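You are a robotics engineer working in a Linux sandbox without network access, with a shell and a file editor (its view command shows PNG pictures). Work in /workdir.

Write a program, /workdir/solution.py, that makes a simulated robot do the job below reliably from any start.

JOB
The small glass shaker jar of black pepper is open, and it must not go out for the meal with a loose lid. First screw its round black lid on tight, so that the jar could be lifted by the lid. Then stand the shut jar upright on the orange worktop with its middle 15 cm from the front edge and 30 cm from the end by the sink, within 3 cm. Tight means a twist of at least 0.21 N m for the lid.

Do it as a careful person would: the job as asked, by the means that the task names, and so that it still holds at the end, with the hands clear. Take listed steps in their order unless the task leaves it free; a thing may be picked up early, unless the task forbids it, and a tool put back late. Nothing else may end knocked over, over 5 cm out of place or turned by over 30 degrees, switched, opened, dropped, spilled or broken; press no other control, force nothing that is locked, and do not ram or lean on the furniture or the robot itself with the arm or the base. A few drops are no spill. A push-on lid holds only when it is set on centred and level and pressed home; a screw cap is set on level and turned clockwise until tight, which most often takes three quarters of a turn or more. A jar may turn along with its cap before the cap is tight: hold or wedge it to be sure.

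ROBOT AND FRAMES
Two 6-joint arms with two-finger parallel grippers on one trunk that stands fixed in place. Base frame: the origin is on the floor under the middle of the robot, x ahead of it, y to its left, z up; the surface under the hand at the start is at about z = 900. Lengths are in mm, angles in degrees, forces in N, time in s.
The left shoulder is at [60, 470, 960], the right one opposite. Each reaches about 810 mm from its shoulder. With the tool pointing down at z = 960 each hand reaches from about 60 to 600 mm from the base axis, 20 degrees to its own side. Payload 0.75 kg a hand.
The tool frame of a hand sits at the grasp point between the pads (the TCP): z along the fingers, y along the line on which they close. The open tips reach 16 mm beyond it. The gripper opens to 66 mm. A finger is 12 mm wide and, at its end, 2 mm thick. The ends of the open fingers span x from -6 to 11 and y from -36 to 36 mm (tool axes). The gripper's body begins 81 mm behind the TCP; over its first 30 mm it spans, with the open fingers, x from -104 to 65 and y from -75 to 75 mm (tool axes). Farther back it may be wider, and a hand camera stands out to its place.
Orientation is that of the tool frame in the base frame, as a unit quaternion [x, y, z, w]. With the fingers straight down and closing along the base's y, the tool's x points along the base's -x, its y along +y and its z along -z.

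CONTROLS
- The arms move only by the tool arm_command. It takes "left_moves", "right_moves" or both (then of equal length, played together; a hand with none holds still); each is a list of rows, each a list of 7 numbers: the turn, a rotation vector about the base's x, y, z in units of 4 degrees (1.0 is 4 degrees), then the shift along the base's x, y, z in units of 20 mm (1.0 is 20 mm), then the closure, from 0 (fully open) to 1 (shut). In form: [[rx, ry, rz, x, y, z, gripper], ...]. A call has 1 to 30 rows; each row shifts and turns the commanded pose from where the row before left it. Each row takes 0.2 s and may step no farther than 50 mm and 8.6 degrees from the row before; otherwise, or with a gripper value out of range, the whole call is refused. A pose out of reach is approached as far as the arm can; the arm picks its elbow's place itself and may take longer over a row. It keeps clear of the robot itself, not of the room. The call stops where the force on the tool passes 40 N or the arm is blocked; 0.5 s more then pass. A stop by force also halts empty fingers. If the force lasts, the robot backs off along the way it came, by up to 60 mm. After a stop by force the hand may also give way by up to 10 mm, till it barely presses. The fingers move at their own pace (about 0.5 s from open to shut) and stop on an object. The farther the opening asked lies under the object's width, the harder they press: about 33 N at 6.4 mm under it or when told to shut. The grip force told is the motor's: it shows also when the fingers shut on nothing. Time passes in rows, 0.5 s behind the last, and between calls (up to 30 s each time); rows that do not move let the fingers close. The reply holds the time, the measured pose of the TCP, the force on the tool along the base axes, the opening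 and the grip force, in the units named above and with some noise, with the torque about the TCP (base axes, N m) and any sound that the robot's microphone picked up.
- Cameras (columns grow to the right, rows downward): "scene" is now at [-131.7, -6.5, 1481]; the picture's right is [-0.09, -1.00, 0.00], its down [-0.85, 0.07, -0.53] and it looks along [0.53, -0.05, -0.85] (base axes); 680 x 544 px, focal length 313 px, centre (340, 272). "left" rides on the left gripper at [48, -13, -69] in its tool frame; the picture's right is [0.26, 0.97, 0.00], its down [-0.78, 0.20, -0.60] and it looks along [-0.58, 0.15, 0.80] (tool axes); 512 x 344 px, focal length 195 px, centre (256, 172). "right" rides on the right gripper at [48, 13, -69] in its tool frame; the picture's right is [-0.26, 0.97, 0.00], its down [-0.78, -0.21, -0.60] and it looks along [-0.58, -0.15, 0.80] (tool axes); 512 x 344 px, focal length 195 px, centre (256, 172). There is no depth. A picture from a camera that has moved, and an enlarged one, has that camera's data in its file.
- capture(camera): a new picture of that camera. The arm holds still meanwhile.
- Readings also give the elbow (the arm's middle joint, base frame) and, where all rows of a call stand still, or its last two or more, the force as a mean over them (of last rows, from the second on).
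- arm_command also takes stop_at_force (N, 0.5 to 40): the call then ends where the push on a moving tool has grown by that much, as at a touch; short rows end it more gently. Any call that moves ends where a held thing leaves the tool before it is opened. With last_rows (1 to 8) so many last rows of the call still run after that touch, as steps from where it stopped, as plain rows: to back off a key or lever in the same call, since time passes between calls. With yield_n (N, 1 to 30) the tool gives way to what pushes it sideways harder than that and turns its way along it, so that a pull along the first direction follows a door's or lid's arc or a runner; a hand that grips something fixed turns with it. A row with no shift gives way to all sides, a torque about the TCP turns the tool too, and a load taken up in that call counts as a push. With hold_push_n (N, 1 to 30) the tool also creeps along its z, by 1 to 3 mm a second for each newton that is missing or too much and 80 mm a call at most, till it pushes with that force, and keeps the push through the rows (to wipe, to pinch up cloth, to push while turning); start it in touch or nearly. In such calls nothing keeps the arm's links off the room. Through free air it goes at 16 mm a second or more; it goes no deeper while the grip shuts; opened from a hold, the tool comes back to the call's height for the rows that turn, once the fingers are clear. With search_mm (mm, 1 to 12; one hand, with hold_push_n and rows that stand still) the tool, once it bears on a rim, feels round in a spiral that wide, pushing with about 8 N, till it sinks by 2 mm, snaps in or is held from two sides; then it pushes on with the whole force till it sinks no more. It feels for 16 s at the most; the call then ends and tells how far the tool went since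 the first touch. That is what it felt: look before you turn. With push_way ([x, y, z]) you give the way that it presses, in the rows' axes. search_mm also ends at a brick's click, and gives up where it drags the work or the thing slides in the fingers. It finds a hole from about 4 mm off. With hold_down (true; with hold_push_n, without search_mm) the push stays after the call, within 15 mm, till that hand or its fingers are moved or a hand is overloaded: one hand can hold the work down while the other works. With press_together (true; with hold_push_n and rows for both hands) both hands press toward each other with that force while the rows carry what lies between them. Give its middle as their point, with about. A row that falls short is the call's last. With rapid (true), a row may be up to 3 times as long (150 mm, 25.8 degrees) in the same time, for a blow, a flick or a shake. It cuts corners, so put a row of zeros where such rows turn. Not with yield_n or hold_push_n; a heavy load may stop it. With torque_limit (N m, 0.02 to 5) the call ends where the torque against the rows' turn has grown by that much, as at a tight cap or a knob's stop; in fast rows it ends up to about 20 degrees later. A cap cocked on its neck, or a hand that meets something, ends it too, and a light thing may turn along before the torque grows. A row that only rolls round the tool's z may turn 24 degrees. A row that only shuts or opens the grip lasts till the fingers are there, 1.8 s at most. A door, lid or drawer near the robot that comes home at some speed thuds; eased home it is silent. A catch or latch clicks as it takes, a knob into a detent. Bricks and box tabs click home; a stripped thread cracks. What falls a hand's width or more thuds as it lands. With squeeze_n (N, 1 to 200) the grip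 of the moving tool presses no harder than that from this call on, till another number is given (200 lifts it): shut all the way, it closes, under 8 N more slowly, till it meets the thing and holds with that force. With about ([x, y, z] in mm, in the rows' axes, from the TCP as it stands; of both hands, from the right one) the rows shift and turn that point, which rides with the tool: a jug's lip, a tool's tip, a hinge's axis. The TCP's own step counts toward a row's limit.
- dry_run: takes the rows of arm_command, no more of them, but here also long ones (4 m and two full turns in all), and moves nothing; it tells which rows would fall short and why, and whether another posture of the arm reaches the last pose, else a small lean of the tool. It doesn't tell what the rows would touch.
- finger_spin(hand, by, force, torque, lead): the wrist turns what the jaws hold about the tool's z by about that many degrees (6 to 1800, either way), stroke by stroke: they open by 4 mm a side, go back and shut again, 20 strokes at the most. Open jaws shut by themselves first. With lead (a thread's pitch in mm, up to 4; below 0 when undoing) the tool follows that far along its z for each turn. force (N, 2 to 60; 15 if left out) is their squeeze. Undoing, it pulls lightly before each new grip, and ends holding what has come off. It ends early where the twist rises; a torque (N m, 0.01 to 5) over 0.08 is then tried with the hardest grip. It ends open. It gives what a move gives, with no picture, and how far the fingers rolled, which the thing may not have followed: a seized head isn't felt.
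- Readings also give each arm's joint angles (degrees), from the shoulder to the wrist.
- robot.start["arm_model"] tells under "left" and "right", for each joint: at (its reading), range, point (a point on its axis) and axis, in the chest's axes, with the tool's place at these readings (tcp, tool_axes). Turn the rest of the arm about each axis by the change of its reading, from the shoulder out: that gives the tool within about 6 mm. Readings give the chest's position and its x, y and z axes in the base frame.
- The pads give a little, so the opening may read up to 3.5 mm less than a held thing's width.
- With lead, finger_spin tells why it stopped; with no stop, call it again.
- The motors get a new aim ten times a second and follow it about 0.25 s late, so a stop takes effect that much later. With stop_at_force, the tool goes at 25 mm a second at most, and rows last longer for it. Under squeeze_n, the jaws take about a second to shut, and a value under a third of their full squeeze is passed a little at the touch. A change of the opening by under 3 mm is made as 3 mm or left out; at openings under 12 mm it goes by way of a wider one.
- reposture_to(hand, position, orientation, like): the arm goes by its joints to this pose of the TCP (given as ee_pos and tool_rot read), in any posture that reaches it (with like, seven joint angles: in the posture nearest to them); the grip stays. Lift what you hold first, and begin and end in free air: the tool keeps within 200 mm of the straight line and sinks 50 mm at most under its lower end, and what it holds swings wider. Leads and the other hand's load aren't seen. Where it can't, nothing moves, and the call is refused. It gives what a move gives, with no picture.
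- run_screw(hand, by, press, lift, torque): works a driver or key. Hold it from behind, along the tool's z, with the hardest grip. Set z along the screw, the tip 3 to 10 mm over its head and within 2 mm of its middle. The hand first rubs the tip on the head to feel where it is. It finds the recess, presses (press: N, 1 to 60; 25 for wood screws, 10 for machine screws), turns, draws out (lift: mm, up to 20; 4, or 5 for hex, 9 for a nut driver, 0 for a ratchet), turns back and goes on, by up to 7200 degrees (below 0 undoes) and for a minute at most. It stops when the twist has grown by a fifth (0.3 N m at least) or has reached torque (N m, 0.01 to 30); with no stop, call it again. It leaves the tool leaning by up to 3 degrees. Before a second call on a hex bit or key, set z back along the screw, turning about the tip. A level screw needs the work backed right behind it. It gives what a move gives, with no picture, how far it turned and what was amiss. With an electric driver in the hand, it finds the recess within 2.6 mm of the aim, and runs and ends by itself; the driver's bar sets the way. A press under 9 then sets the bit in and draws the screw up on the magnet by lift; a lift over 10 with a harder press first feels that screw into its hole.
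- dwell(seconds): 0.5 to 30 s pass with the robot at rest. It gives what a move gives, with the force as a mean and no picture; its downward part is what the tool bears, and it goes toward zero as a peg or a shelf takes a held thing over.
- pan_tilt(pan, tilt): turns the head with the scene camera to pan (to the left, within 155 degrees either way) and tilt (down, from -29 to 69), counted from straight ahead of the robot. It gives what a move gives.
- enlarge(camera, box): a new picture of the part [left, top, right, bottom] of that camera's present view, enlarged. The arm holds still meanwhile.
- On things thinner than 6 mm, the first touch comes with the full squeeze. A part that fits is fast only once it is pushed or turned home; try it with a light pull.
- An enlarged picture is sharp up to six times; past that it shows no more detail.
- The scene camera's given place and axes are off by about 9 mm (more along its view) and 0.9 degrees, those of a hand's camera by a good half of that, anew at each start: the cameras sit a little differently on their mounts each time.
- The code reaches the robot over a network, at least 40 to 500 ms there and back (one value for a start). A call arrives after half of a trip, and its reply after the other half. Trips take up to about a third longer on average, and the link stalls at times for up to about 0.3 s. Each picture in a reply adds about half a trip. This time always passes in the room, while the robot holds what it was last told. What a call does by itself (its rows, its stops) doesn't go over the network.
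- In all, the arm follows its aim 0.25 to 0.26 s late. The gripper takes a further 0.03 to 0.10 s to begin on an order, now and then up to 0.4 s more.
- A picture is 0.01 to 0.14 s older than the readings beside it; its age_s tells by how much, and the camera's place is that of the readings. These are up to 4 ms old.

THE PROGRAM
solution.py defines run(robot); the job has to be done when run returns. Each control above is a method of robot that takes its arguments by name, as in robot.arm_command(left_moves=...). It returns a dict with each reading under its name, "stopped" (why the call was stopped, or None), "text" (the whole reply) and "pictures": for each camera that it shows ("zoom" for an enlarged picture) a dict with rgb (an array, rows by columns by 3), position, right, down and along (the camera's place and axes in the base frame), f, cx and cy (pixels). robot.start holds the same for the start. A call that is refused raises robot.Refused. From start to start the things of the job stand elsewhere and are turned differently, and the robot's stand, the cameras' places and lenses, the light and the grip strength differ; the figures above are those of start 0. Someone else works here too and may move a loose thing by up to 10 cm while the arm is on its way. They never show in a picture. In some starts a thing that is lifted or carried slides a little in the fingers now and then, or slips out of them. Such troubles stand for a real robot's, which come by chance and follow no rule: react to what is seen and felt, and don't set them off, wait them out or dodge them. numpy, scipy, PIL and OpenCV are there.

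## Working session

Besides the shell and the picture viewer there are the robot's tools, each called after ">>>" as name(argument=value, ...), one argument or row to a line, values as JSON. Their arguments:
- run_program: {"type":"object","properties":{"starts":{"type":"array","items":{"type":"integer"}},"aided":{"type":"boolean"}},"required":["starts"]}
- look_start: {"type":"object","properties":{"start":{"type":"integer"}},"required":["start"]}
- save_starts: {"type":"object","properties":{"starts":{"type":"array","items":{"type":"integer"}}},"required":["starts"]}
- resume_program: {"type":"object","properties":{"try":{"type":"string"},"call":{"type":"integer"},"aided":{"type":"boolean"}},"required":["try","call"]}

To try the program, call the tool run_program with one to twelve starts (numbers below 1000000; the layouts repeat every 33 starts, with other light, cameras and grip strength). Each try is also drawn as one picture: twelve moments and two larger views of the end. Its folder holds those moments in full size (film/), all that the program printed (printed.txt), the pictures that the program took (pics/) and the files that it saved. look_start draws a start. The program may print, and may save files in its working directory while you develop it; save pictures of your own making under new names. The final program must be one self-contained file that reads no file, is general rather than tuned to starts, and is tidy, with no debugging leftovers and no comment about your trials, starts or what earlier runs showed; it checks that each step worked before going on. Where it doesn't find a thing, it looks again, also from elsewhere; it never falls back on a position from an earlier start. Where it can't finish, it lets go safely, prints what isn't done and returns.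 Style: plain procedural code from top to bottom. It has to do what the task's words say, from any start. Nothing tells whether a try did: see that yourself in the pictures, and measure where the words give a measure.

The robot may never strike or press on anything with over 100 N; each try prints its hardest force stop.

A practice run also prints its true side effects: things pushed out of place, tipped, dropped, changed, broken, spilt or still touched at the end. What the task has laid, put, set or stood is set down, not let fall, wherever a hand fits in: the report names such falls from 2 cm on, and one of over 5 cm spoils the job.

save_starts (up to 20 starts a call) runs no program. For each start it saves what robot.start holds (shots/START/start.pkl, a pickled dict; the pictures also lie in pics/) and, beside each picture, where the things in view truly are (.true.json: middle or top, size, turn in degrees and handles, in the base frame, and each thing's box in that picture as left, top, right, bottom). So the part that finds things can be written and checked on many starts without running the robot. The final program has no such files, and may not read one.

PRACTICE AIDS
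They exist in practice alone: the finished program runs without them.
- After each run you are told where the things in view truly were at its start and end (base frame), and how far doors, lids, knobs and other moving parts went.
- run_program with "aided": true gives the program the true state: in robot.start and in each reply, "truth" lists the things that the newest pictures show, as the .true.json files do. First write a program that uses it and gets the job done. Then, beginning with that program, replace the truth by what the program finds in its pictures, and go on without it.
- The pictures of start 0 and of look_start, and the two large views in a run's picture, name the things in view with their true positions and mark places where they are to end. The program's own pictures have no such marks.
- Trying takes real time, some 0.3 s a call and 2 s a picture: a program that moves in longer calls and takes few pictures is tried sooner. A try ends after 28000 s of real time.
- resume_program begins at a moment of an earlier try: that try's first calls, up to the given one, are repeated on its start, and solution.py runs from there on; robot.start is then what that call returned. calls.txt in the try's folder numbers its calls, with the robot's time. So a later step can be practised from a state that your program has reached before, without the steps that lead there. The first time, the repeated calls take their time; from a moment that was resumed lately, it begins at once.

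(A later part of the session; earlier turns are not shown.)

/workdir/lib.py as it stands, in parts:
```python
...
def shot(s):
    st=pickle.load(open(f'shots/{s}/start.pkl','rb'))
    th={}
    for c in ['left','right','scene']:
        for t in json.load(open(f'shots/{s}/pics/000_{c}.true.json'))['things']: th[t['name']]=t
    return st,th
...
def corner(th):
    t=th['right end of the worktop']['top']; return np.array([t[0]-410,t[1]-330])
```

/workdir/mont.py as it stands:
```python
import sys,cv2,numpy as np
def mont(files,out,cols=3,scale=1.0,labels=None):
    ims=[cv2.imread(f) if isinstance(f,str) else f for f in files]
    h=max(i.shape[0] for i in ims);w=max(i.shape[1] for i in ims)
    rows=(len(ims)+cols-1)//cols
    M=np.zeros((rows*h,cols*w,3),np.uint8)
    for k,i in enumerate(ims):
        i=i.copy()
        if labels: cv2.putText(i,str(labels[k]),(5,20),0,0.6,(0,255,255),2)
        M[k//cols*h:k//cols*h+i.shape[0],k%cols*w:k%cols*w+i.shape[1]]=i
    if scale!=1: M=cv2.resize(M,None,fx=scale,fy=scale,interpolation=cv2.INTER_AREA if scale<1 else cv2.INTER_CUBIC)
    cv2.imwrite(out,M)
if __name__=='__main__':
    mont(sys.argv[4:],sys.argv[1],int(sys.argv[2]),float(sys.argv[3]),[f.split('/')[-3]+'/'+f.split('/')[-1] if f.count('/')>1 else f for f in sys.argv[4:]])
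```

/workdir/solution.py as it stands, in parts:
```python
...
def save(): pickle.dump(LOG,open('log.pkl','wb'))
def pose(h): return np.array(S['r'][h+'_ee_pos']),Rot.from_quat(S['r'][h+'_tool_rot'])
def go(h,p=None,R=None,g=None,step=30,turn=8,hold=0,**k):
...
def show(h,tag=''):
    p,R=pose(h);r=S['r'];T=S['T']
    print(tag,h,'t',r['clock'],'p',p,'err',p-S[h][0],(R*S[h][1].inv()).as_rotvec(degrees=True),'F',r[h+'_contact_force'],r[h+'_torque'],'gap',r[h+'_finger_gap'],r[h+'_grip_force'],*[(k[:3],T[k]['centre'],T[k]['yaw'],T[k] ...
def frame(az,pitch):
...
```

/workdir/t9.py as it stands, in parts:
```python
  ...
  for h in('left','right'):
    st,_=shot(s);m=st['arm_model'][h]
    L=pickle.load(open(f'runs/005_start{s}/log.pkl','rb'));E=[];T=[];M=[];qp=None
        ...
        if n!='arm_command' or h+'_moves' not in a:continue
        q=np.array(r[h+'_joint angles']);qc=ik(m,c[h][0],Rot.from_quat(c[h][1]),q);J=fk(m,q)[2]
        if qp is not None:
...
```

View /workdir/v/a.png

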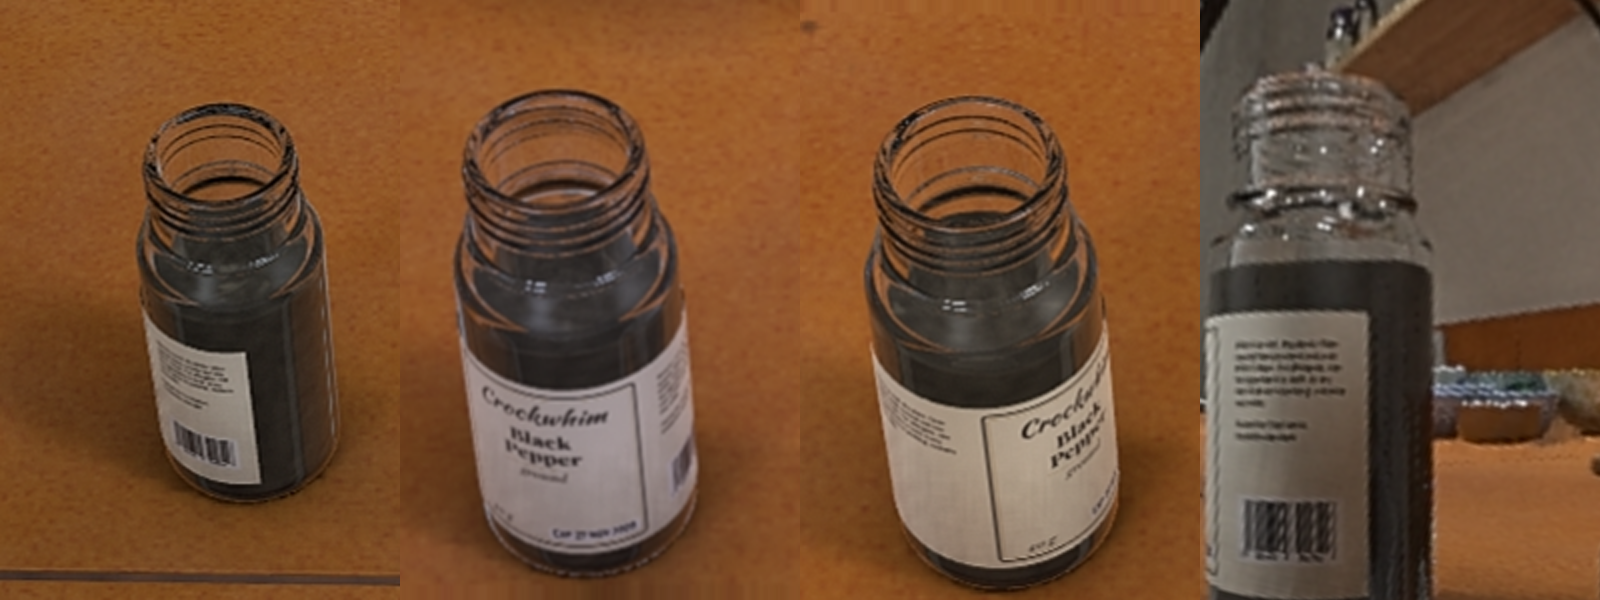

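```bash
cd /workdir; mkdir -p src; cat > src/a_head.py <<'E'
"""Screws the lid on the pepper jar, then stands the jar at its place on the worktop.

The right hand holds the jar from the side and the left hand turns the lid from above.
The motors' readings are too coarse for a thread, so all is measured in one frame, that of
the scene camera: it maps the worktop's speckle, and each hand finds its true pose by
matching what its own camera sees to that map. Lengths are in mm, angles in degrees.
"""
from types import SimpleNamespace

import cv2
import numpy as np
from scipy.ndimage import map_coordinates
from scipy.optimize import least_squares
from scipy.spatial.transform import Rotation

TOP = 900.0
UP = np.array([0.0, 0.0, 1.0])
HANDS = ("left", "right")
SHOULDER = {"left": np.array([60.0, 470.0, 960.0]), "right": np.array([60.0, -470.0, 960.0])}
WRIST_REACH = 598.0
WRIST_TO_TCP = 200.0
JOINT_PLAY = np.array([0.2, 0.6, 0.0, 0.4, 0.2, 0.25, 0.2])

# Round things, as convex parts made of rings (radius, height over the foot).
LID = [[(19.5, 0.0), (19.3, 16.5), (18.3, 18.0)]]
JAR = [[(19.5, 0.0), (21.5, 3.0), (21.5, 74.0)], [(16.5, 84.0), (17.5, 90.0), (17.5, 96.0), (16.5, 100.0)]]

# The outline of an open fingertip as the hand camera sees it, in tool axes.
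FINGERTIP = np.array([[13.3, 40.9, -4.7], [8.9, 33.0, 15.3], [-0.7, 32.5, 14.2], [-7.5, 34.3, -5.8]])

MAP_X = np.arange(220.0, 700.0)
MAP_Y = np.arange(-560.0, 580.0)


class Trouble(Exception):
    """A step has not worked."""


E
cat > src/b_geom.py <<'E'
# ---------------------------------------------------------------- geometry

def unit(v):
    return v / np.linalg.norm(v, axis=-1, keepdims=True)


def flat(v):
    return np.asarray(v, float) * [1, 1, 0]


def span(v):
    return float(np.linalg.norm(v))


def turn(vector):
    """The rotation matrix of a rotation vector."""
    return cv2.Rodrigues(np.radians(np.asarray(vector, float)))[0]


def turn_between(old, new):
    return Rotation.from_matrix(new @ old.T).as_rotvec(degrees=True)


def camera_of(picture):
    """A picture with its camera; the columns of axes are right, down and along."""
    axes = np.array([picture["right"], picture["down"], picture["along"]], float).T
    return dict(rgb=picture["rgb"], place=np.array(picture["position"], float), f=picture["f"],
                axes=Rotation.from_matrix(axes).as_matrix(), centre=np.array([picture["cx"], picture["cy"]]))


def nudged(camera, step):
    """The camera shifted by step[:3] and turned by step[3:]."""
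    return dict(camera, place=camera["place"] + step[:3], axes=turn(step[3:]) @ camera["axes"])


def project(camera, points):
    local = (points - camera["place"]) @ camera["axes"]
    return camera["centre"] + camera["f"] * local[..., :2] / np.maximum(local[..., 2:], 1.0)


def sample(image, pixels):
    return map_coordinates(image, [pixels[..., 1] - 0.5, pixels[..., 0] - 0.5], order=1, mode="nearest")


def find_edges(image, pixels, normals, reach, least):
    """The strongest rise of the image along each normal, and whether it is a clear one."""
    offsets = np.linspace(-reach, reach, 33)
    lines = pixels[:, None] + offsets[:, None] * normals[:, None]
    rise = sample(image, lines + normals[:, None]) - sample(image, lines - normals[:, None])
    peak = offsets[(rise * (1 - 0.4 * (offsets / reach) ** 2)).argmax(1)]
    near = np.where(abs(offsets - peak[:, None]) < 2.1, rise, 0)
    weight = np.maximum(near - 0.5 * near.max(1, keepdims=True), 1e-9)
    found = pixels + (weight @ offsets / weight.sum(1))[:, None] * normals
    return found, (near.max(1) > least) & (abs(peak) < reach)


E
cat > src/c_map.py <<'E'
# ---------------------------------------------------------------- the worktop as a map

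def orange(rgb):
    """How surely each pixel shows the worktop's colour, from 0 to 1."""
    red, green, blue = np.moveaxis(cv2.GaussianBlur(rgb.astype(np.float32), (0, 0), 0.7) + 4, -1, 0)
    return np.clip(np.minimum((red / blue - 1.7) / 0.6, (red / green - 1.2) / 0.2), 0, 1)


def from_above(camera, image, xs=MAP_X, ys=MAP_Y):
    """The image laid on the worktop, one cell to a millimetre; rows go with x, columns with y."""
    lens = np.array([[camera["f"], 0, camera["centre"][0] - 0.5], [0, camera["f"], camera["centre"][1] - 0.5], [0, 0, 1]])
    warp = lens @ camera["axes"].T @ np.column_stack([[0, 1, 0], [1, 0, 0], [xs[0], ys[0], TOP] - camera["place"]])
    laid = cv2.warpPerspective(image, warp, (len(ys), len(xs)), flags=cv2.INTER_LINEAR | cv2.WARP_INVERSE_MAP)
    depth = warp[2, 0] * np.arange(len(ys)) + warp[2, 1] * np.arange(len(xs))[:, None] + warp[2, 2]
    return laid * (depth > 10)


def speckle(camera):
    """The worktop's fine pattern from above with even contrast, and where the camera sees it."""
    shade = cv2.GaussianBlur(np.log(camera["rgb"][..., :2].astype(np.float32).sum(-1) + 10), (0, 0), 0.6)
    bare = cv2.erode((orange(camera["rgb"]) > 0.6).astype(np.float32), np.ones((3, 3)))
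    seen = (from_above(camera, bare) > 0.999).astype(np.float32)

    def mean(image, width):
        return cv2.GaussianBlur(image * seen, (0, 0), width) / (cv2.GaussianBlur(seen, (0, 0), width) + 1e-6)

    shade = from_above(camera, shade)
    detail = (mean(shade, 0.7) - mean(shade, 4)) * seen
    return detail / np.sqrt(mean(detail ** 2, 4) + 1e-5), seen


def match_patches(pattern, camera, reach, slack):
    """Points of the map and the pixels that show them, as far as they agree on one view."""
    detail, seen = speckle(camera)
    half, rim = 16, 16 + reach
    padded = np.pad(pattern, reach)
    guessed, found = [], []
    for i in range(half, len(MAP_X) - half, 14):
        for j in range(half, len(MAP_Y) - half, 14):
            cells = np.s_[i - half:i + half, j - half:j + half]
            if not seen[i, j] or seen[cells].mean() < 0.7:
                continue
            window = padded[i - half:i + rim + reach, j - half:j + rim + reach]
            fit = cv2.matchTemplate(window, detail[cells], cv2.TM_CCORR) / (2 * half) ** 2
            a, b = np.unravel_index(fit.argmax(), fit.shape)
            if fit[a, b] < 0.22 or min(a, b) == 0 or max(a, b) == 2 * reach:
                continue
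            peak = [0.5 * (p - r) / (p - 2 * q + r - 1e-9) for p, q, r in (fit[a - 1:a + 2, b], fit[a, b - 1:b + 2])]
            guessed.append([MAP_X[i], MAP_Y[j], TOP])
            found.append([MAP_X[i] + a + peak[0] - reach, MAP_Y[j] + b + peak[1] - reach, TOP])
    guessed, found = np.reshape(guessed, (-1, 3)), np.reshape(found, (-1, 3))
    agreed = np.zeros(len(found), bool)
    if len(found) >= 10:
        agreed = cv2.findHomography(guessed[:, :2], found[:, :2], cv2.RANSAC, slack, maxIters=10000)[1].ravel() > 0
    return found[agreed], project(camera, guessed[agreed]), agreed.sum() / max(len(found), 1)


def locate_camera(pattern, camera, rough=False):
    """The camera at its true pose with the matches that tell it, or None. rough widens the search."""
    guesses = [(0, 0)] + [(rise, yaw) for rise in (0, -15, 15) for yaw in (4, -4, 8, -8, 0) if rough and (rise or yaw)]
    for rise, yaw in guesses:
        step = np.array([0, 0, rise, 0, 0, yaw], float)
        for reach, slack in ((55 if rough else 22, 1.5), (10, 1.2), (3, 0.8)):
            points, pixels, share = match_patches(pattern, nudged(camera, step), reach, slack)
            if len(points) < 12:
                break
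            step = least_squares(lambda x: np.append(project(nudged(camera, x), points) - pixels, x * np.repeat([0.01, 0.05], 3)),
                                 step, loss="soft_l1", f_scale=0.3).x
        else:
            if len(points) >= 30 and share > 0.5 and span(step[:3]) < 60 and span(step[3:]) < 14:
                return dict(nudged(camera, step), points=points, pixels=pixels)
    return None


def scene_tilt(scene_place, views):
    """The turn of the scene camera that makes its map flat and square for the located views."""
    def misfit(x):
        errors = [0.05 * x[:2]]
        for view, step in zip(views, x[2:].reshape(-1, 6)):
            rays = (view["points"] - scene_place) @ turn([x[0], x[1], 0]).T
            points = scene_place + rays * (TOP - scene_place[2]) / rays[:, 2:]
            errors.append((project(nudged(view, step), points) - view["pixels"]).ravel())
        return np.concatenate(errors)

    x = least_squares(misfit, np.zeros(2 + 6 * len(views)), loss="soft_l1", f_scale=0.3, x_scale="jac").x
    return turn([x[0], x[1], 0])


E
cat > src/d_things.py <<'E'
# ---------------------------------------------------------------- finding things in pictures

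def fit_mount(camera):
    """A hand camera's true pose in tool axes, from the open fingertips that it shows, or None."""
    points, ahead = [], []
    for side in (-1, 1):
        corners = FINGERTIP * [1, side, 1]
        for a, b, shares in zip(corners, corners[1:], ((0, 0.9, 12), (0.2, 0.8, 6), (0.15, 1, 12))):
            points.append(a + np.linspace(*shares)[:, None] * (b - a))
            ahead.append(points[-1] + 0.01 * side * (b - a))
    points = np.vstack(points)
    normals = unit(project(camera, np.vstack(ahead)) - project(camera, points))[:, ::-1] * [-1, 1]
    red = cv2.GaussianBlur(camera["rgb"][..., 0].astype(np.float32), (0, 0), 0.8)
    shifts = np.mgrid[-18:19:1.5, -12:13:1.5, -21:22:1.5].reshape(3, -1).T
    pixels = project(camera, points - shifts[:, None])
    contrast = sample(np.sqrt(red), pixels + 3 * normals) - sample(np.sqrt(red), pixels - 3 * normals)
    step = np.append(shifts[np.clip(contrast, -4, 4).mean(1).argmax()], np.zeros(3))
    for reach in (6, 3, 3):
        edges, clear = find_edges(red, project(nudged(camera, step), points), normals, reach, 10)
        fit = least_squares(lambda x: np.append(((project(nudged(camera, x), points) - edges) * normals).sum(1)[clear] / 0.4,
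                                                x[3:] / 0.3), step, loss="cauchy")
        step = fit.x
    return nudged(camera, step) if (abs(fit.fun[:-3]) < 2).sum() > 0.7 * len(points) else None


def outline(camera, shape, pose):
    """Points on a round thing's outline in its own axes, and their outward normals in the picture.

    A pose is the foot's place and the lean about x and y."""
    angles = np.radians(np.arange(0, 360, 4))
    circle = np.column_stack([np.cos(angles), np.sin(angles), 0 * angles])
    parts = []
    for rings in shape:
        cloud = np.vstack([radius * circle + height * UP for radius, height in rings])
        pixels = project(camera, placed(cloud, pose)).astype(np.float32)
        hull = cv2.convexHull(pixels, returnPoints=False).ravel()
        hull = np.append(hull, hull[0])
        sides = np.diff(pixels[hull], axis=0).astype(float)
        way = np.append(0, np.cumsum(np.linalg.norm(sides, axis=1)))
        stations = (np.arange(90) + 0.5) / 90 * way[-1]
        points = np.column_stack([np.interp(stations, way, column) for column in cloud[hull].T])
        parts.append((points, unit(sides[np.searchsorted(way, stations) - 1])[:, ::-1] * [1, -1], pixels[hull]))
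    kept = []
    for points, normals, own in parts:
        free = [all(cv2.pointPolygonTest(hull, tuple(pixel), True) < -3 for _, _, hull in parts if hull is not own)
                for pixel in project(camera, placed(points, pose))]
        kept.append((points[free], normals[free]))
    return np.vstack([k[0] for k in kept]), np.vstack([k[1] for k in kept])


def placed(points, pose):
    return points @ turn([pose[3], pose[4], 0]).T * pose[5] + pose[:3]


def fit_round(cameras, shape, guess, doubt, reaches=(5, 2.5, 1.2, 1.2)):
    """Fits a pose (foot, lean about x and y, size) to the thing's outline against the worktop.

    doubt tells how far each figure may leave the guess. Also gives, for each camera, the
    share of the outline that was found."""
    guess, doubt = np.asarray(guess, float), np.asarray(doubt, float)
    warmth = [cv2.GaussianBlur(c["rgb"][..., 0].astype(np.float32) - c["rgb"][..., 2], (0, 0), 0.7) for c in cameras]
    x = np.zeros(6)
    for reach in reaches:
        pose, sights = guess + x * doubt, []
        for camera, image in zip(cameras, warmth):
            points, normals = outline(camera, shape, pose)
            pixels = project(camera, placed(points, pose))
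            grain = max((pose[:3] - camera["place"]) @ camera["axes"][:, 2], 20) / camera["f"]
            least = max(4.0, 0.1 * np.percentile(sample(image, pixels + 3 / grain * normals), 75))
            edges, clear = find_edges(image, pixels, normals, max(reach / grain, 2.5), least)
            sights.append((camera, points[clear], normals[clear] * grain, edges[clear], len(points)))

        def gaps(x):
            return [((project(c, placed(p, guess + x * doubt)) - e) * n).sum(1) for c, p, n, e, _ in sights]

        x = least_squares(lambda x: np.append(np.concatenate(gaps(x)) / (0.25 * reach), x), x, loss="cauchy").x
    return guess + x * doubt, [(abs(gap) < 0.7).sum() / max(sight[4], 1) for gap, sight in zip(gaps(x), sights)]


def likely_feet(camera, shape, box):
    """The few places within box (x from, to, y from, to) where the thing seems to stand, best first."""
    radius, height = shape[0][-1]
    feet = np.mgrid[box[0]:box[1]:3.0, box[2]:box[3]:3.0, TOP:TOP + 1].reshape(3, -1).T
    worktop = orange(camera["rgb"])
    middle = project(camera, feet + 0.5 * height * UP)
    feet = feet[(sample(worktop, middle) < 0.5) & (middle > 0).all(1) & (middle < worktop.shape[::-1]).all(1)]
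    away = unit(flat(feet - camera["place"]))
    across = np.cross(UP, away)
    spots = [(angle, 0) for angle in range(90, 271, 30)]
    if len(shape) == 1:
        spots += [(angle, height) for angle in range(-90, 91, 30)]
    else:
        spots += [(angle, z) for angle in (-90, 90) for z in range(10, 71, 10)]

    def ring(image, r):
        return np.mean([sample(image, project(camera, feet + r * np.cos(np.radians(angle)) * away
                                              + r * np.sin(np.radians(angle)) * across + z * UP)) for angle, z in spots], axis=0)

    light = camera["rgb"][..., 0].astype(np.float32)
    dark = sample(cv2.blur(light, (3, 3)), project(camera, feet + height * UP)) < 0.7 * ring(light, radius + 8)
    score = ring(worktop, radius + 7) - ring(worktop, radius - 6) - 0.5 * ring(worktop, 0) - 0.5 * ~dark
    score += 0.2 * (ring(worktop, radius + 2) - ring(worktop, radius - 2))
    best = []
    while len(best) < 3 and len(feet) and score.max() > 0.45:
        best.append(feet[score.argmax()])
        score[np.linalg.norm(feet - best[-1], axis=1) < 15] = 0
    return best


E
cat src/a_head.py src/b_geom.py src/c_map.py src/d_things.py > core.py
cat > t11.py <<'E'
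from lib import *
import core as C,time
for s in range(40):
    st,th=shot(s);c=corner(th);cam=C.camera_of(st['pictures']['scene']);box=[c[0],c[0]+330,c[1]+20,c[1]+800]
    t=time.time()
    print(s,*[(n[:3],[tuple(int(v) for v in (f-th[n]['centre'])[:2]) for f in C.likely_feet(cam,sh,box)]) for n,sh in(('spice jar',C.JAR),('lid',C.LID))],round(time.time()-t,2))
E
python3 t11.py
```

```text
0 ('spi', [(11, -5), (155, -401), (170, -404)]) ('lid', [(6, -6), (201, -108), (174, -51)]) 0.04
1 ('spi', [(10, 6), (148, -321), (163, -327)]) ('lid', [(10, 3), (130, 219), (43, 90)]) 0.09
2 ('spi', [(5, 12), (-10, 9), (266, -342)]) ('lid', [(6, 12), (-6, 102), (213, -264)]) 0.03
3 ('spi', [(14, 7), (-1, 1)]) ('lid', [(10, 6), (40, 108), (-2, 78)]) 0.03
4 ('spi', [(3, -2), (255, -332), (270, -335)]) ('lid', [(0, 0), (39, 138), (267, -129)]) 0.04
5 ('spi', [(1, -9), (-11, -18)]) ('lid', [(-2, -8), (58, 229)]) 0.03
6 ('spi', [(-14, 4), (-26, -5)]) ('lid', [(-14, 3), (1, 249)]) 0.03
7 ('spi', [(11, -9), (-4, -15)]) ('lid', [(7, -9), (34, 87), (4, 87)]) 0.02
8 ('spi', [(-3, -13), (156, -217), (-18, -13)]) ('lid', [(-8, -16), (217, -241), (247, 317)]) 0.04
9 ('spi', [(12, 1), (36, -371), (21, -365)]) ('lid', [(1, 3), (106, 108), (145, -105)]) 0.06
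10 ('spi', [(-2, -4), (-14, -13)]) ('lid', [(-8, -3), (34, 150), (-11, 135)]) 0.03
11 ('spi', [(7, 2), (-5, -7)]) ('lid', [(4, -1), (118, 116), (106, 107)]) 0.02
12 ('spi', [(25, 4), (106, -392), (91, -386)]) ('lid', [(19, -1), (160, -124), (127, 128)]) 0.05
13 ('spi', [(25, 13), (193, 256), (175, 247)]) ('lid', [(22, 1), (241, -179), (49, 133)]) 0.05
14 ('spi', [(4, -327), (13, 6), (-11, -321)]) ('lid', [(7, 1), (97, 25), (151, 28)]) 0.08
15 ('spi', [(-3, -19), (51, -373), (33, -367)]) ('lid', [(-5, -18), (127, -318), (193, 207)]) 0.05
16 ('spi', [(-4, 7), (-19, 1), (149, 175)]) ('lid', [(-5, 8), (205, -124), (151, 200)]) 0.08
17 ('spi', [(-21, 5), (-33, -4)]) ('lid', [(-20, 3), (85, 99)]) 0.03
18 ('spi', [(7, -20), (-8, -26)]) ('lid', [(4, -21), (118, 183), (223, 363)]) 0.03
19 ('spi', [(23, 25), (11, 16)]) ('lid', [(16, 18), (61, 249)]) 0.04
20 ('spi', [(21, 1), (111, -332), (6, -5)]) ('lid', [(13, -5), (103, -203), (100, -38)]) 0.07
21 ('spi', [(0, 6), (198, -345), (183, -342)]) ('lid', [(-5, 3), (277, -144), (49, 114)]) 0.04
22 ('spi', [(-7, -4), (197, -358), (182, -355)]) ('lid', [(-8, -2), (223, -239), (220, -146)]) 0.04
23 ('spi', [(16, 13), (4, 4)]) ('lid', [(10, 11), (34, 98), (76, 119)]) 0.03
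24 ('spi', [(10, -13), (7, -304), (28, -310)]) ('lid', [(1, -16), (136, 299), (124, 203)]) 0.1
25 ('spi', [(3, 0), (252, -291), (231, -288)]) ('lid', [(0, -3), (285, -102), (285, 204)]) 0.04
26 ('spi', [(-8, 9), (55, -309), (40, -303)]) ('lid', [(-8, 9), (133, 171), (145, -126)]) 0.09
27 ('spi', [(12, 7), (-3, 1)]) ('lid', [(10, 5), (109, 152), (76, 140)]) 0.04
28 ('spi', [(18, -4), (189, -355), (174, -349)]) ('lid', [(17, -6), (170, 333), (134, -108)]) 0.07
29 ('spi', [(15, -8), (0, -14)]) ('lid', [(10, -9), (142, 105)]) 0.03
30 ('spi', [(-11, 4), (166, 130), (190, 136)]) ('lid', [(-8, 1), (247, 229), (235, 154)]) 0.04
31 ('spi', [(11, -8), (-1, -17), (137, 151)]) ('lid', [(8, -3), (191, 198), (263, 342)]) 0.04
32 ('spi', [(13, 20), (1, 11), (-14, 5)]) ('lid', [(13, 17), (13, 191)]) 0.03
33 ('spi', [(11, 4), (161, 214), (26, 10)]) ('lid', [(3, -3), (78, 213), (159, 381)]) 0.03
34 ('spi', [(25, 9), (124, -288), (109, -282)]) ('lid', [(19, 3), (127, 186), (118, 105)]) 0.09
35 ('spi', [(-1, 15), (209, -312), (224, -318)]) ('lid', [(0, 15), (195, -165), (174, -78)]) 0.05
36 ('spi', [(5, 4), (-7, -5)]) ('lid', [(-2, 3), (-11, 75), (25, 99)]) 0.03
37 ('spi', [(15, 16), (279, -317), (264, -314)]) ('lid', [(18, 15), (54, 162), (270, 438)]) 0.05
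38 ('spi', [(4, -24), (-8, -33)]) ('lid', [(1, -17), (61, 220), (52, 208)]) 0.03
39 ('spi', [(7, 19), (-5, 10)]) ('lid', [(1, 15), (19, 267)]) 0.04
```

```bash
cd /workdir; cat > src/e_arm.py <<'E'
# ---------------------------------------------------------------- the arms

def jacobian(rig, hand):
    """How the tool shifts and turns for one degree of each joint, in the present posture."""
    model = rig.robot.start["arm_model"][hand]
    rotation, shift, axes, points = np.eye(3), np.zeros(3), [], []
    for axis, point, start, angle in zip(model["axis"], model["point"], model["at"], rig.reply[hand + "_joint angles"]):
        axes.append(rotation @ axis)
        points.append(rotation @ point + shift)
        rotation = rotation @ turn(np.multiply(axis, angle - start))
        shift = points[-1] - rotation @ point
    levers = rotation @ model["tcp"] + shift - np.array(points)
    return np.vstack([np.radians(np.cross(axes, levers)).T, np.transpose(axes)])


def read_pose(rig, hand):
    return np.array(rig.reply[hand + "_ee_pos"]), Rotation.from_quat(rig.reply[hand + "_tool_rot"]).as_matrix()


def posture(rig, hand):
    """What the error of the present reading depends on: offsets in the joints and of the whole frame."""
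    frame = np.zeros((6, 4))
    frame[:3, :3] = 8 * np.eye(3)
    frame[:, 3] = np.append(np.radians(np.cross(UP, read_pose(rig, hand)[0])), UP)
    return SimpleNamespace(joints=np.array(rig.reply[hand + "_joint angles"]), moves=jacobian(rig, hand), frame=frame)


def likeness(a, b):
    """The covariance of the readings' errors in two postures."""
    fixed = np.array([1.0, 1.0, 0.0, 1.5, 2.0, 2.0, 2.5]) ** 2
    changing = 0.4 ** 2 * np.exp(-span((a.joints - b.joints) * [1, 1, 0, 1, 0.5, 1, 0.3]) / 150)
    return (a.moves * (fixed + changing)) @ b.moves.T + a.frame @ b.frame.T


def true_pose(rig, hand):
    """The tool's pose: its reading, put right by the errors seen in like postures."""
    place, axes = read_pose(rig, hand)
    fixes = rig.fixes[hand]
    if not fixes:
        return place, axes
    now = posture(rig, hand)
    spread = np.block([[likeness(a, b) for b, _ in fixes] for a, _ in fixes])
    noise = np.outer(np.sqrt(np.arange(len(fixes))[::-1]) + 0.3, [0.3, 0.3, 0.3, 0.1, 0.1, 0.1]).ravel()
    weights = np.linalg.solve(spread + np.diag(noise ** 2), np.concatenate([error for _, error in fixes]))
    error = np.hstack([likeness(now, b) for b, _ in fixes]) @ weights
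    return place + error[:3], turn(error[3:]) @ axes


def attitude(hand, place, pitch, roll=0.0):
    """Tool axes that point away from the shoulder, pitch below the level, rolled about the fingers."""
    x, y, _ = place - SHOULDER[hand]
    return turn(np.degrees(np.arctan2(y, x)) * UP) @ turn([0, 90 + pitch, 0]) @ turn(roll * UP)


def stretch(hand, place, axes):
    """The way from the shoulder to the wrist at this pose."""
    return place - WRIST_TO_TCP * axes[:, 2] - SHOULDER[hand]


def command(rig, hand, steps, **options):
    """Plays steps (shift, then turn) at the hand's present closure. Gives why it was stopped, or None."""
    rows = [[*(step[3:] / 4), *(step[:3] / 20), rig.closure[hand]] for step in np.asarray(steps, float)]
    for first in range(0, len(rows), 30):
        before = np.array(rig.reply[hand + "_joint angles"])
        rig.reply = rig.robot.arm_command(**{hand + "_moves": np.array(rows[first:first + 30]).tolist()}, **options)
        went = rig.reply[hand + "_joint angles"] - before
        rig.drive[hand] = np.where(abs(went) > 0.35, np.sign(went), rig.drive[hand])
        if rig.reply["stopped"]:
            break
    return rig.reply["stopped"]


def move(rig, hand, place, axes, pace=30.0, **options):
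    """Takes the tool straight to a pose, by pace mm a row. Short moves allow for the joints' friction."""
    start, start_axes = true_pose(rig, hand)
    way = np.append(place - start, turn_between(start_axes, axes))
    count = int(max(span(way[:3]) / pace, span(way[3:]) / 7.0)) + 1
    path = np.outer(np.arange(count + 1) / count, way)
    for row in path[1:]:
        arm = stretch(hand, start + row[:3], turn(row[3:]) @ start_axes)
        row[:3] -= unit(arm) * max(span(arm) - WRIST_REACH, 0)
    steps = np.diff(path, axis=0)
    if span(way[:3]) < 130 and span(way[3:]) < 20:
        moves = jacobian(rig, hand)
        needed = np.linalg.solve(moves.T @ moves + 0.01 * np.eye(7), moves.T @ way)
        drive = np.where(abs(needed) > 0.08, np.sign(needed), 0.5 * rig.drive[hand])
        steps[0] += moves @ (JOINT_PLAY * (drive - rig.drive[hand]))
        rig.drive[hand] = drive
    return command(rig, hand, steps, **options)


def settle(rig, hand, place, axes, within=1.5, tries=8):
    """Moves until the tool rests within so many mm of the pose. Gives whether it does."""
    for _ in range(tries):
        if move(rig, hand, place, axes, pace=15.0):
            return False
        now, now_axes = true_pose(rig, hand)
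        if span((now - place) * [1, 1, 0.6]) < within and span(turn_between(now_axes, axes)) < 0.3 + 0.3 * within:
            return True
    return False


def set_grip(rig, hand, gap, squeeze=200):
    """Opens or shuts the fingers toward a gap, and gives the gap that they reach."""
    rig.closure[hand] = float(np.clip(1 - gap / 66, 0, 1))
    command(rig, hand, np.zeros((3, 6)), squeeze_n=squeeze)
    return rig.reply[hand + "_finger_gap"]


def rest(rig):
    rig.reply = rig.robot.dwell(seconds=0.5)


# ---------------------------------------------------------------- looking

def scene_view(rig, point=None, width=113):
    """A new picture of the scene camera: all of it, or the part around a point."""
    if point is None:
        camera = camera_of(rig.robot.capture(camera="scene")["pictures"]["scene"])
    else:
        size = np.array([width, round(0.8 * width)])
        corner = np.clip(project(rig.scene, point) - size / 2, 0, rig.scene["rgb"].shape[1::-1] - size).astype(int)
        camera = camera_of(rig.robot.enlarge(camera="scene", box=[*corner.tolist(), *(corner + size).tolist()])["pictures"]["zoom"])
    return dict(camera, place=rig.scene["place"], axes=rig.scene["axes"])


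def hand_view(rig, hand):
    """A new picture of a hand camera, at the pose where it is thought to be."""
    rest(rig)
    camera = camera_of(rig.robot.capture(camera=hand)["pictures"][hand])
    if hand not in rig.mount:
        return camera
    place, axes = true_pose(rig, hand)
    return dict(camera, place=place + axes @ rig.mount[hand]["place"], axes=axes @ rig.mount[hand]["axes"])


def note_fix(rig, hand, view):
    """Keeps the error of the hand's present reading, as its located camera tells it."""
    axes = view["axes"] @ rig.mount[hand]["axes"].T
    place = view["place"] - axes @ rig.mount[hand]["place"]
    read, read_axes = read_pose(rig, hand)
    rig.fixes[hand].append((posture(rig, hand), np.append(place - read, turn_between(read_axes, axes))))


def take_fix(rig, hand):
    """Locates the hand on the map. Gives its camera's view, or None if that didn't match."""
    view = hand_view(rig, hand)
    view = locate_camera(rig.pattern, view) or locate_camera(rig.pattern, view, rough=True)
    if view:
        note_fix(rig, hand, view)
    return view


def draw_map(rig, tiles):
    """Lays the scene camera's close views on the worktop."""
    tiles = [dict(tile, place=rig.scene["place"], axes=rig.scene["axes"]) for tile in tiles]
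    details, seen = zip(*map(speckle, tiles))
    rig.pattern = (sum(details) / np.maximum(sum(seen), 1)).astype(np.float32)
    return tiles


E
cat > src/dev.py <<'E'

import pickle,time,traceback
np.set_printoptions(precision=2,suppress=True,linewidth=220)
LOG=[];TR={};DUMP={}
class Spy:
    def __init__(s,robot):
        s._r=robot;s.start=robot.start;s.Refused=robot.Refused
        for t in robot.start.get('truth',[]):TR[t['name']]=t
    def __getattr__(s,n):
        def f(**k):
            r=getattr(s._r,n)(**k)
            for t in r.get('truth',[]):TR[t['name']]=t
            LOG.append((n,k,{a:b for a,b in r.items() if a!='pictures'}))
            ex=[l for l in r['text'].split('\n') if not l.startswith(('left_','right_','chest','head','clock','left joints','right joints','taken'))]
            if ex and n!='enlarge':print('   #',len(LOG),n,ex)
            return r
        return f
def show(rig,h,tag=''):
    p,R=true_pose(rig,h);r=rig.reply
    print(len(LOG),tag,h,'t',r['clock'],'p',p,'z',R[:,2]*57.3,'F',r[h+'_contact_force'],r[h+'_torque'],'gap',r[h+'_finger_gap'],r[h+'_grip_force'],*[(k[:3],[int(v) for v in TR[k]['centre']],int(TR[k]['yaw']),TR[k]['tilt']) for k in('spice jar','lid') if k in TR])
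def run(robot):
    try: main(Spy(robot))
    except Exception: traceback.print_exc();print(traceback.format_exc())
    finally: pickle.dump((LOG,DUMP),open('log.pkl','wb'))
    print('.'*10)
E
cat > e5.py <<'E'
def prep(robot):
    rig=SimpleNamespace(robot=robot,reply=robot.start,mount={},fixes={h:[] for h in HANDS},closure={h:0. for h in HANDS},drive={h:np.zeros(7) for h in HANDS})
    for h in HANDS:
        P=SHOULDER[h]+[250,0,170];move(rig,h,P,attitude(h,P,90),40)
    rig.reply=robot.pan_tilt(pan=4,tilt=48);rest(rig)
    rig.scene=camera_of(robot.capture(camera='scene')['pictures']['scene'])
    tiles=[scene_view(rig,np.array([400,y,TOP]),int(0.43*rig.scene['f'])) for y in(-400,-130,140,410)]
    draw_map(rig,tiles);views=[]
    for h,P,pitch in(('left',np.array([380,230,1060.]),90),('right',np.array([380,-120,1060.]),75)):
        move(rig,h,P,attitude(h,P,pitch));v=hand_view(rig,h);p,R=read_pose(rig,h)
        rig.mount[h]=fit_mount(dict(v,place=(v['place']-p)@R,axes=R.T@v['axes']));print(rig.mount[h]['place'])
        t=time.time();views.append(locate_camera(rig.pattern,v,True));print(len(views[-1]['points']),time.time()-t)
    T=scene_tilt(rig.scene['place'],views);print('tilt',turn_between(np.eye(3),T))
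    rig.scene['axes']=T@rig.scene['axes'];tiles=draw_map(rig,tiles);DUMP['tiles']=tiles;DUMP['scene']=rig.scene
    DUMP['views']=[take_fix(rig,h) for h in HANDS]
    return rig,tiles
def main(robot):
    rig,_=prep(robot)
    for h,L in(('left',[(400,140,1040,90,0),(400,140,1040,90,90),(400,140,1040,90,-90),(420,60,1050,65,0),(380,340,1050,90,0),(310,470,1130,90,0)]),('right',[(380,-120,1000,90,0),(400,-60,1000,60,0),(400,-40,1000,45,0),(400,120,1060,45,0),(400,140,1060,35,0),(400,140,1060,20,0),(400,140,1060,10,0),(390,-10,1010,10,0),(390,-10,980,10,0)])):
        for x,y,z,pitch,roll in L:
            P=np.array([x,y,z],float);move(rig,h,P,attitude(h,P,pitch,roll));rest(rig);p0,R0=true_pose(rig,h);t=time.time();v=take_fix(rig,h);p,R=true_pose(rig,h)
            print(h,x,y,z,pitch,roll,rig.reply[h+'_joint angles'],v and len(v['points']),'err',rig.fixes[h][-1][1],'innov',p-p0,turn_between(R0,R))
    DUMP['fixes']={h:[(vars(a),e) for a,e in rig.fixes[h]] for h in HANDS}
E
cat > mk.sh <<'E'
cat src/[a-h]_*.py > core.py
cat core.py src/dev.py "$@" > solution.py
E
sed -i 's/(400,140,1060,20,0),(400,140,1060,10,0),(390,-10,1010,10,0)/(390,-10,1060,35,0),(390,-10,1040,20,0),(390,-10,1010,10,0)/' e5.py
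sh mk.sh e5.py
```

```text
(no output)
```

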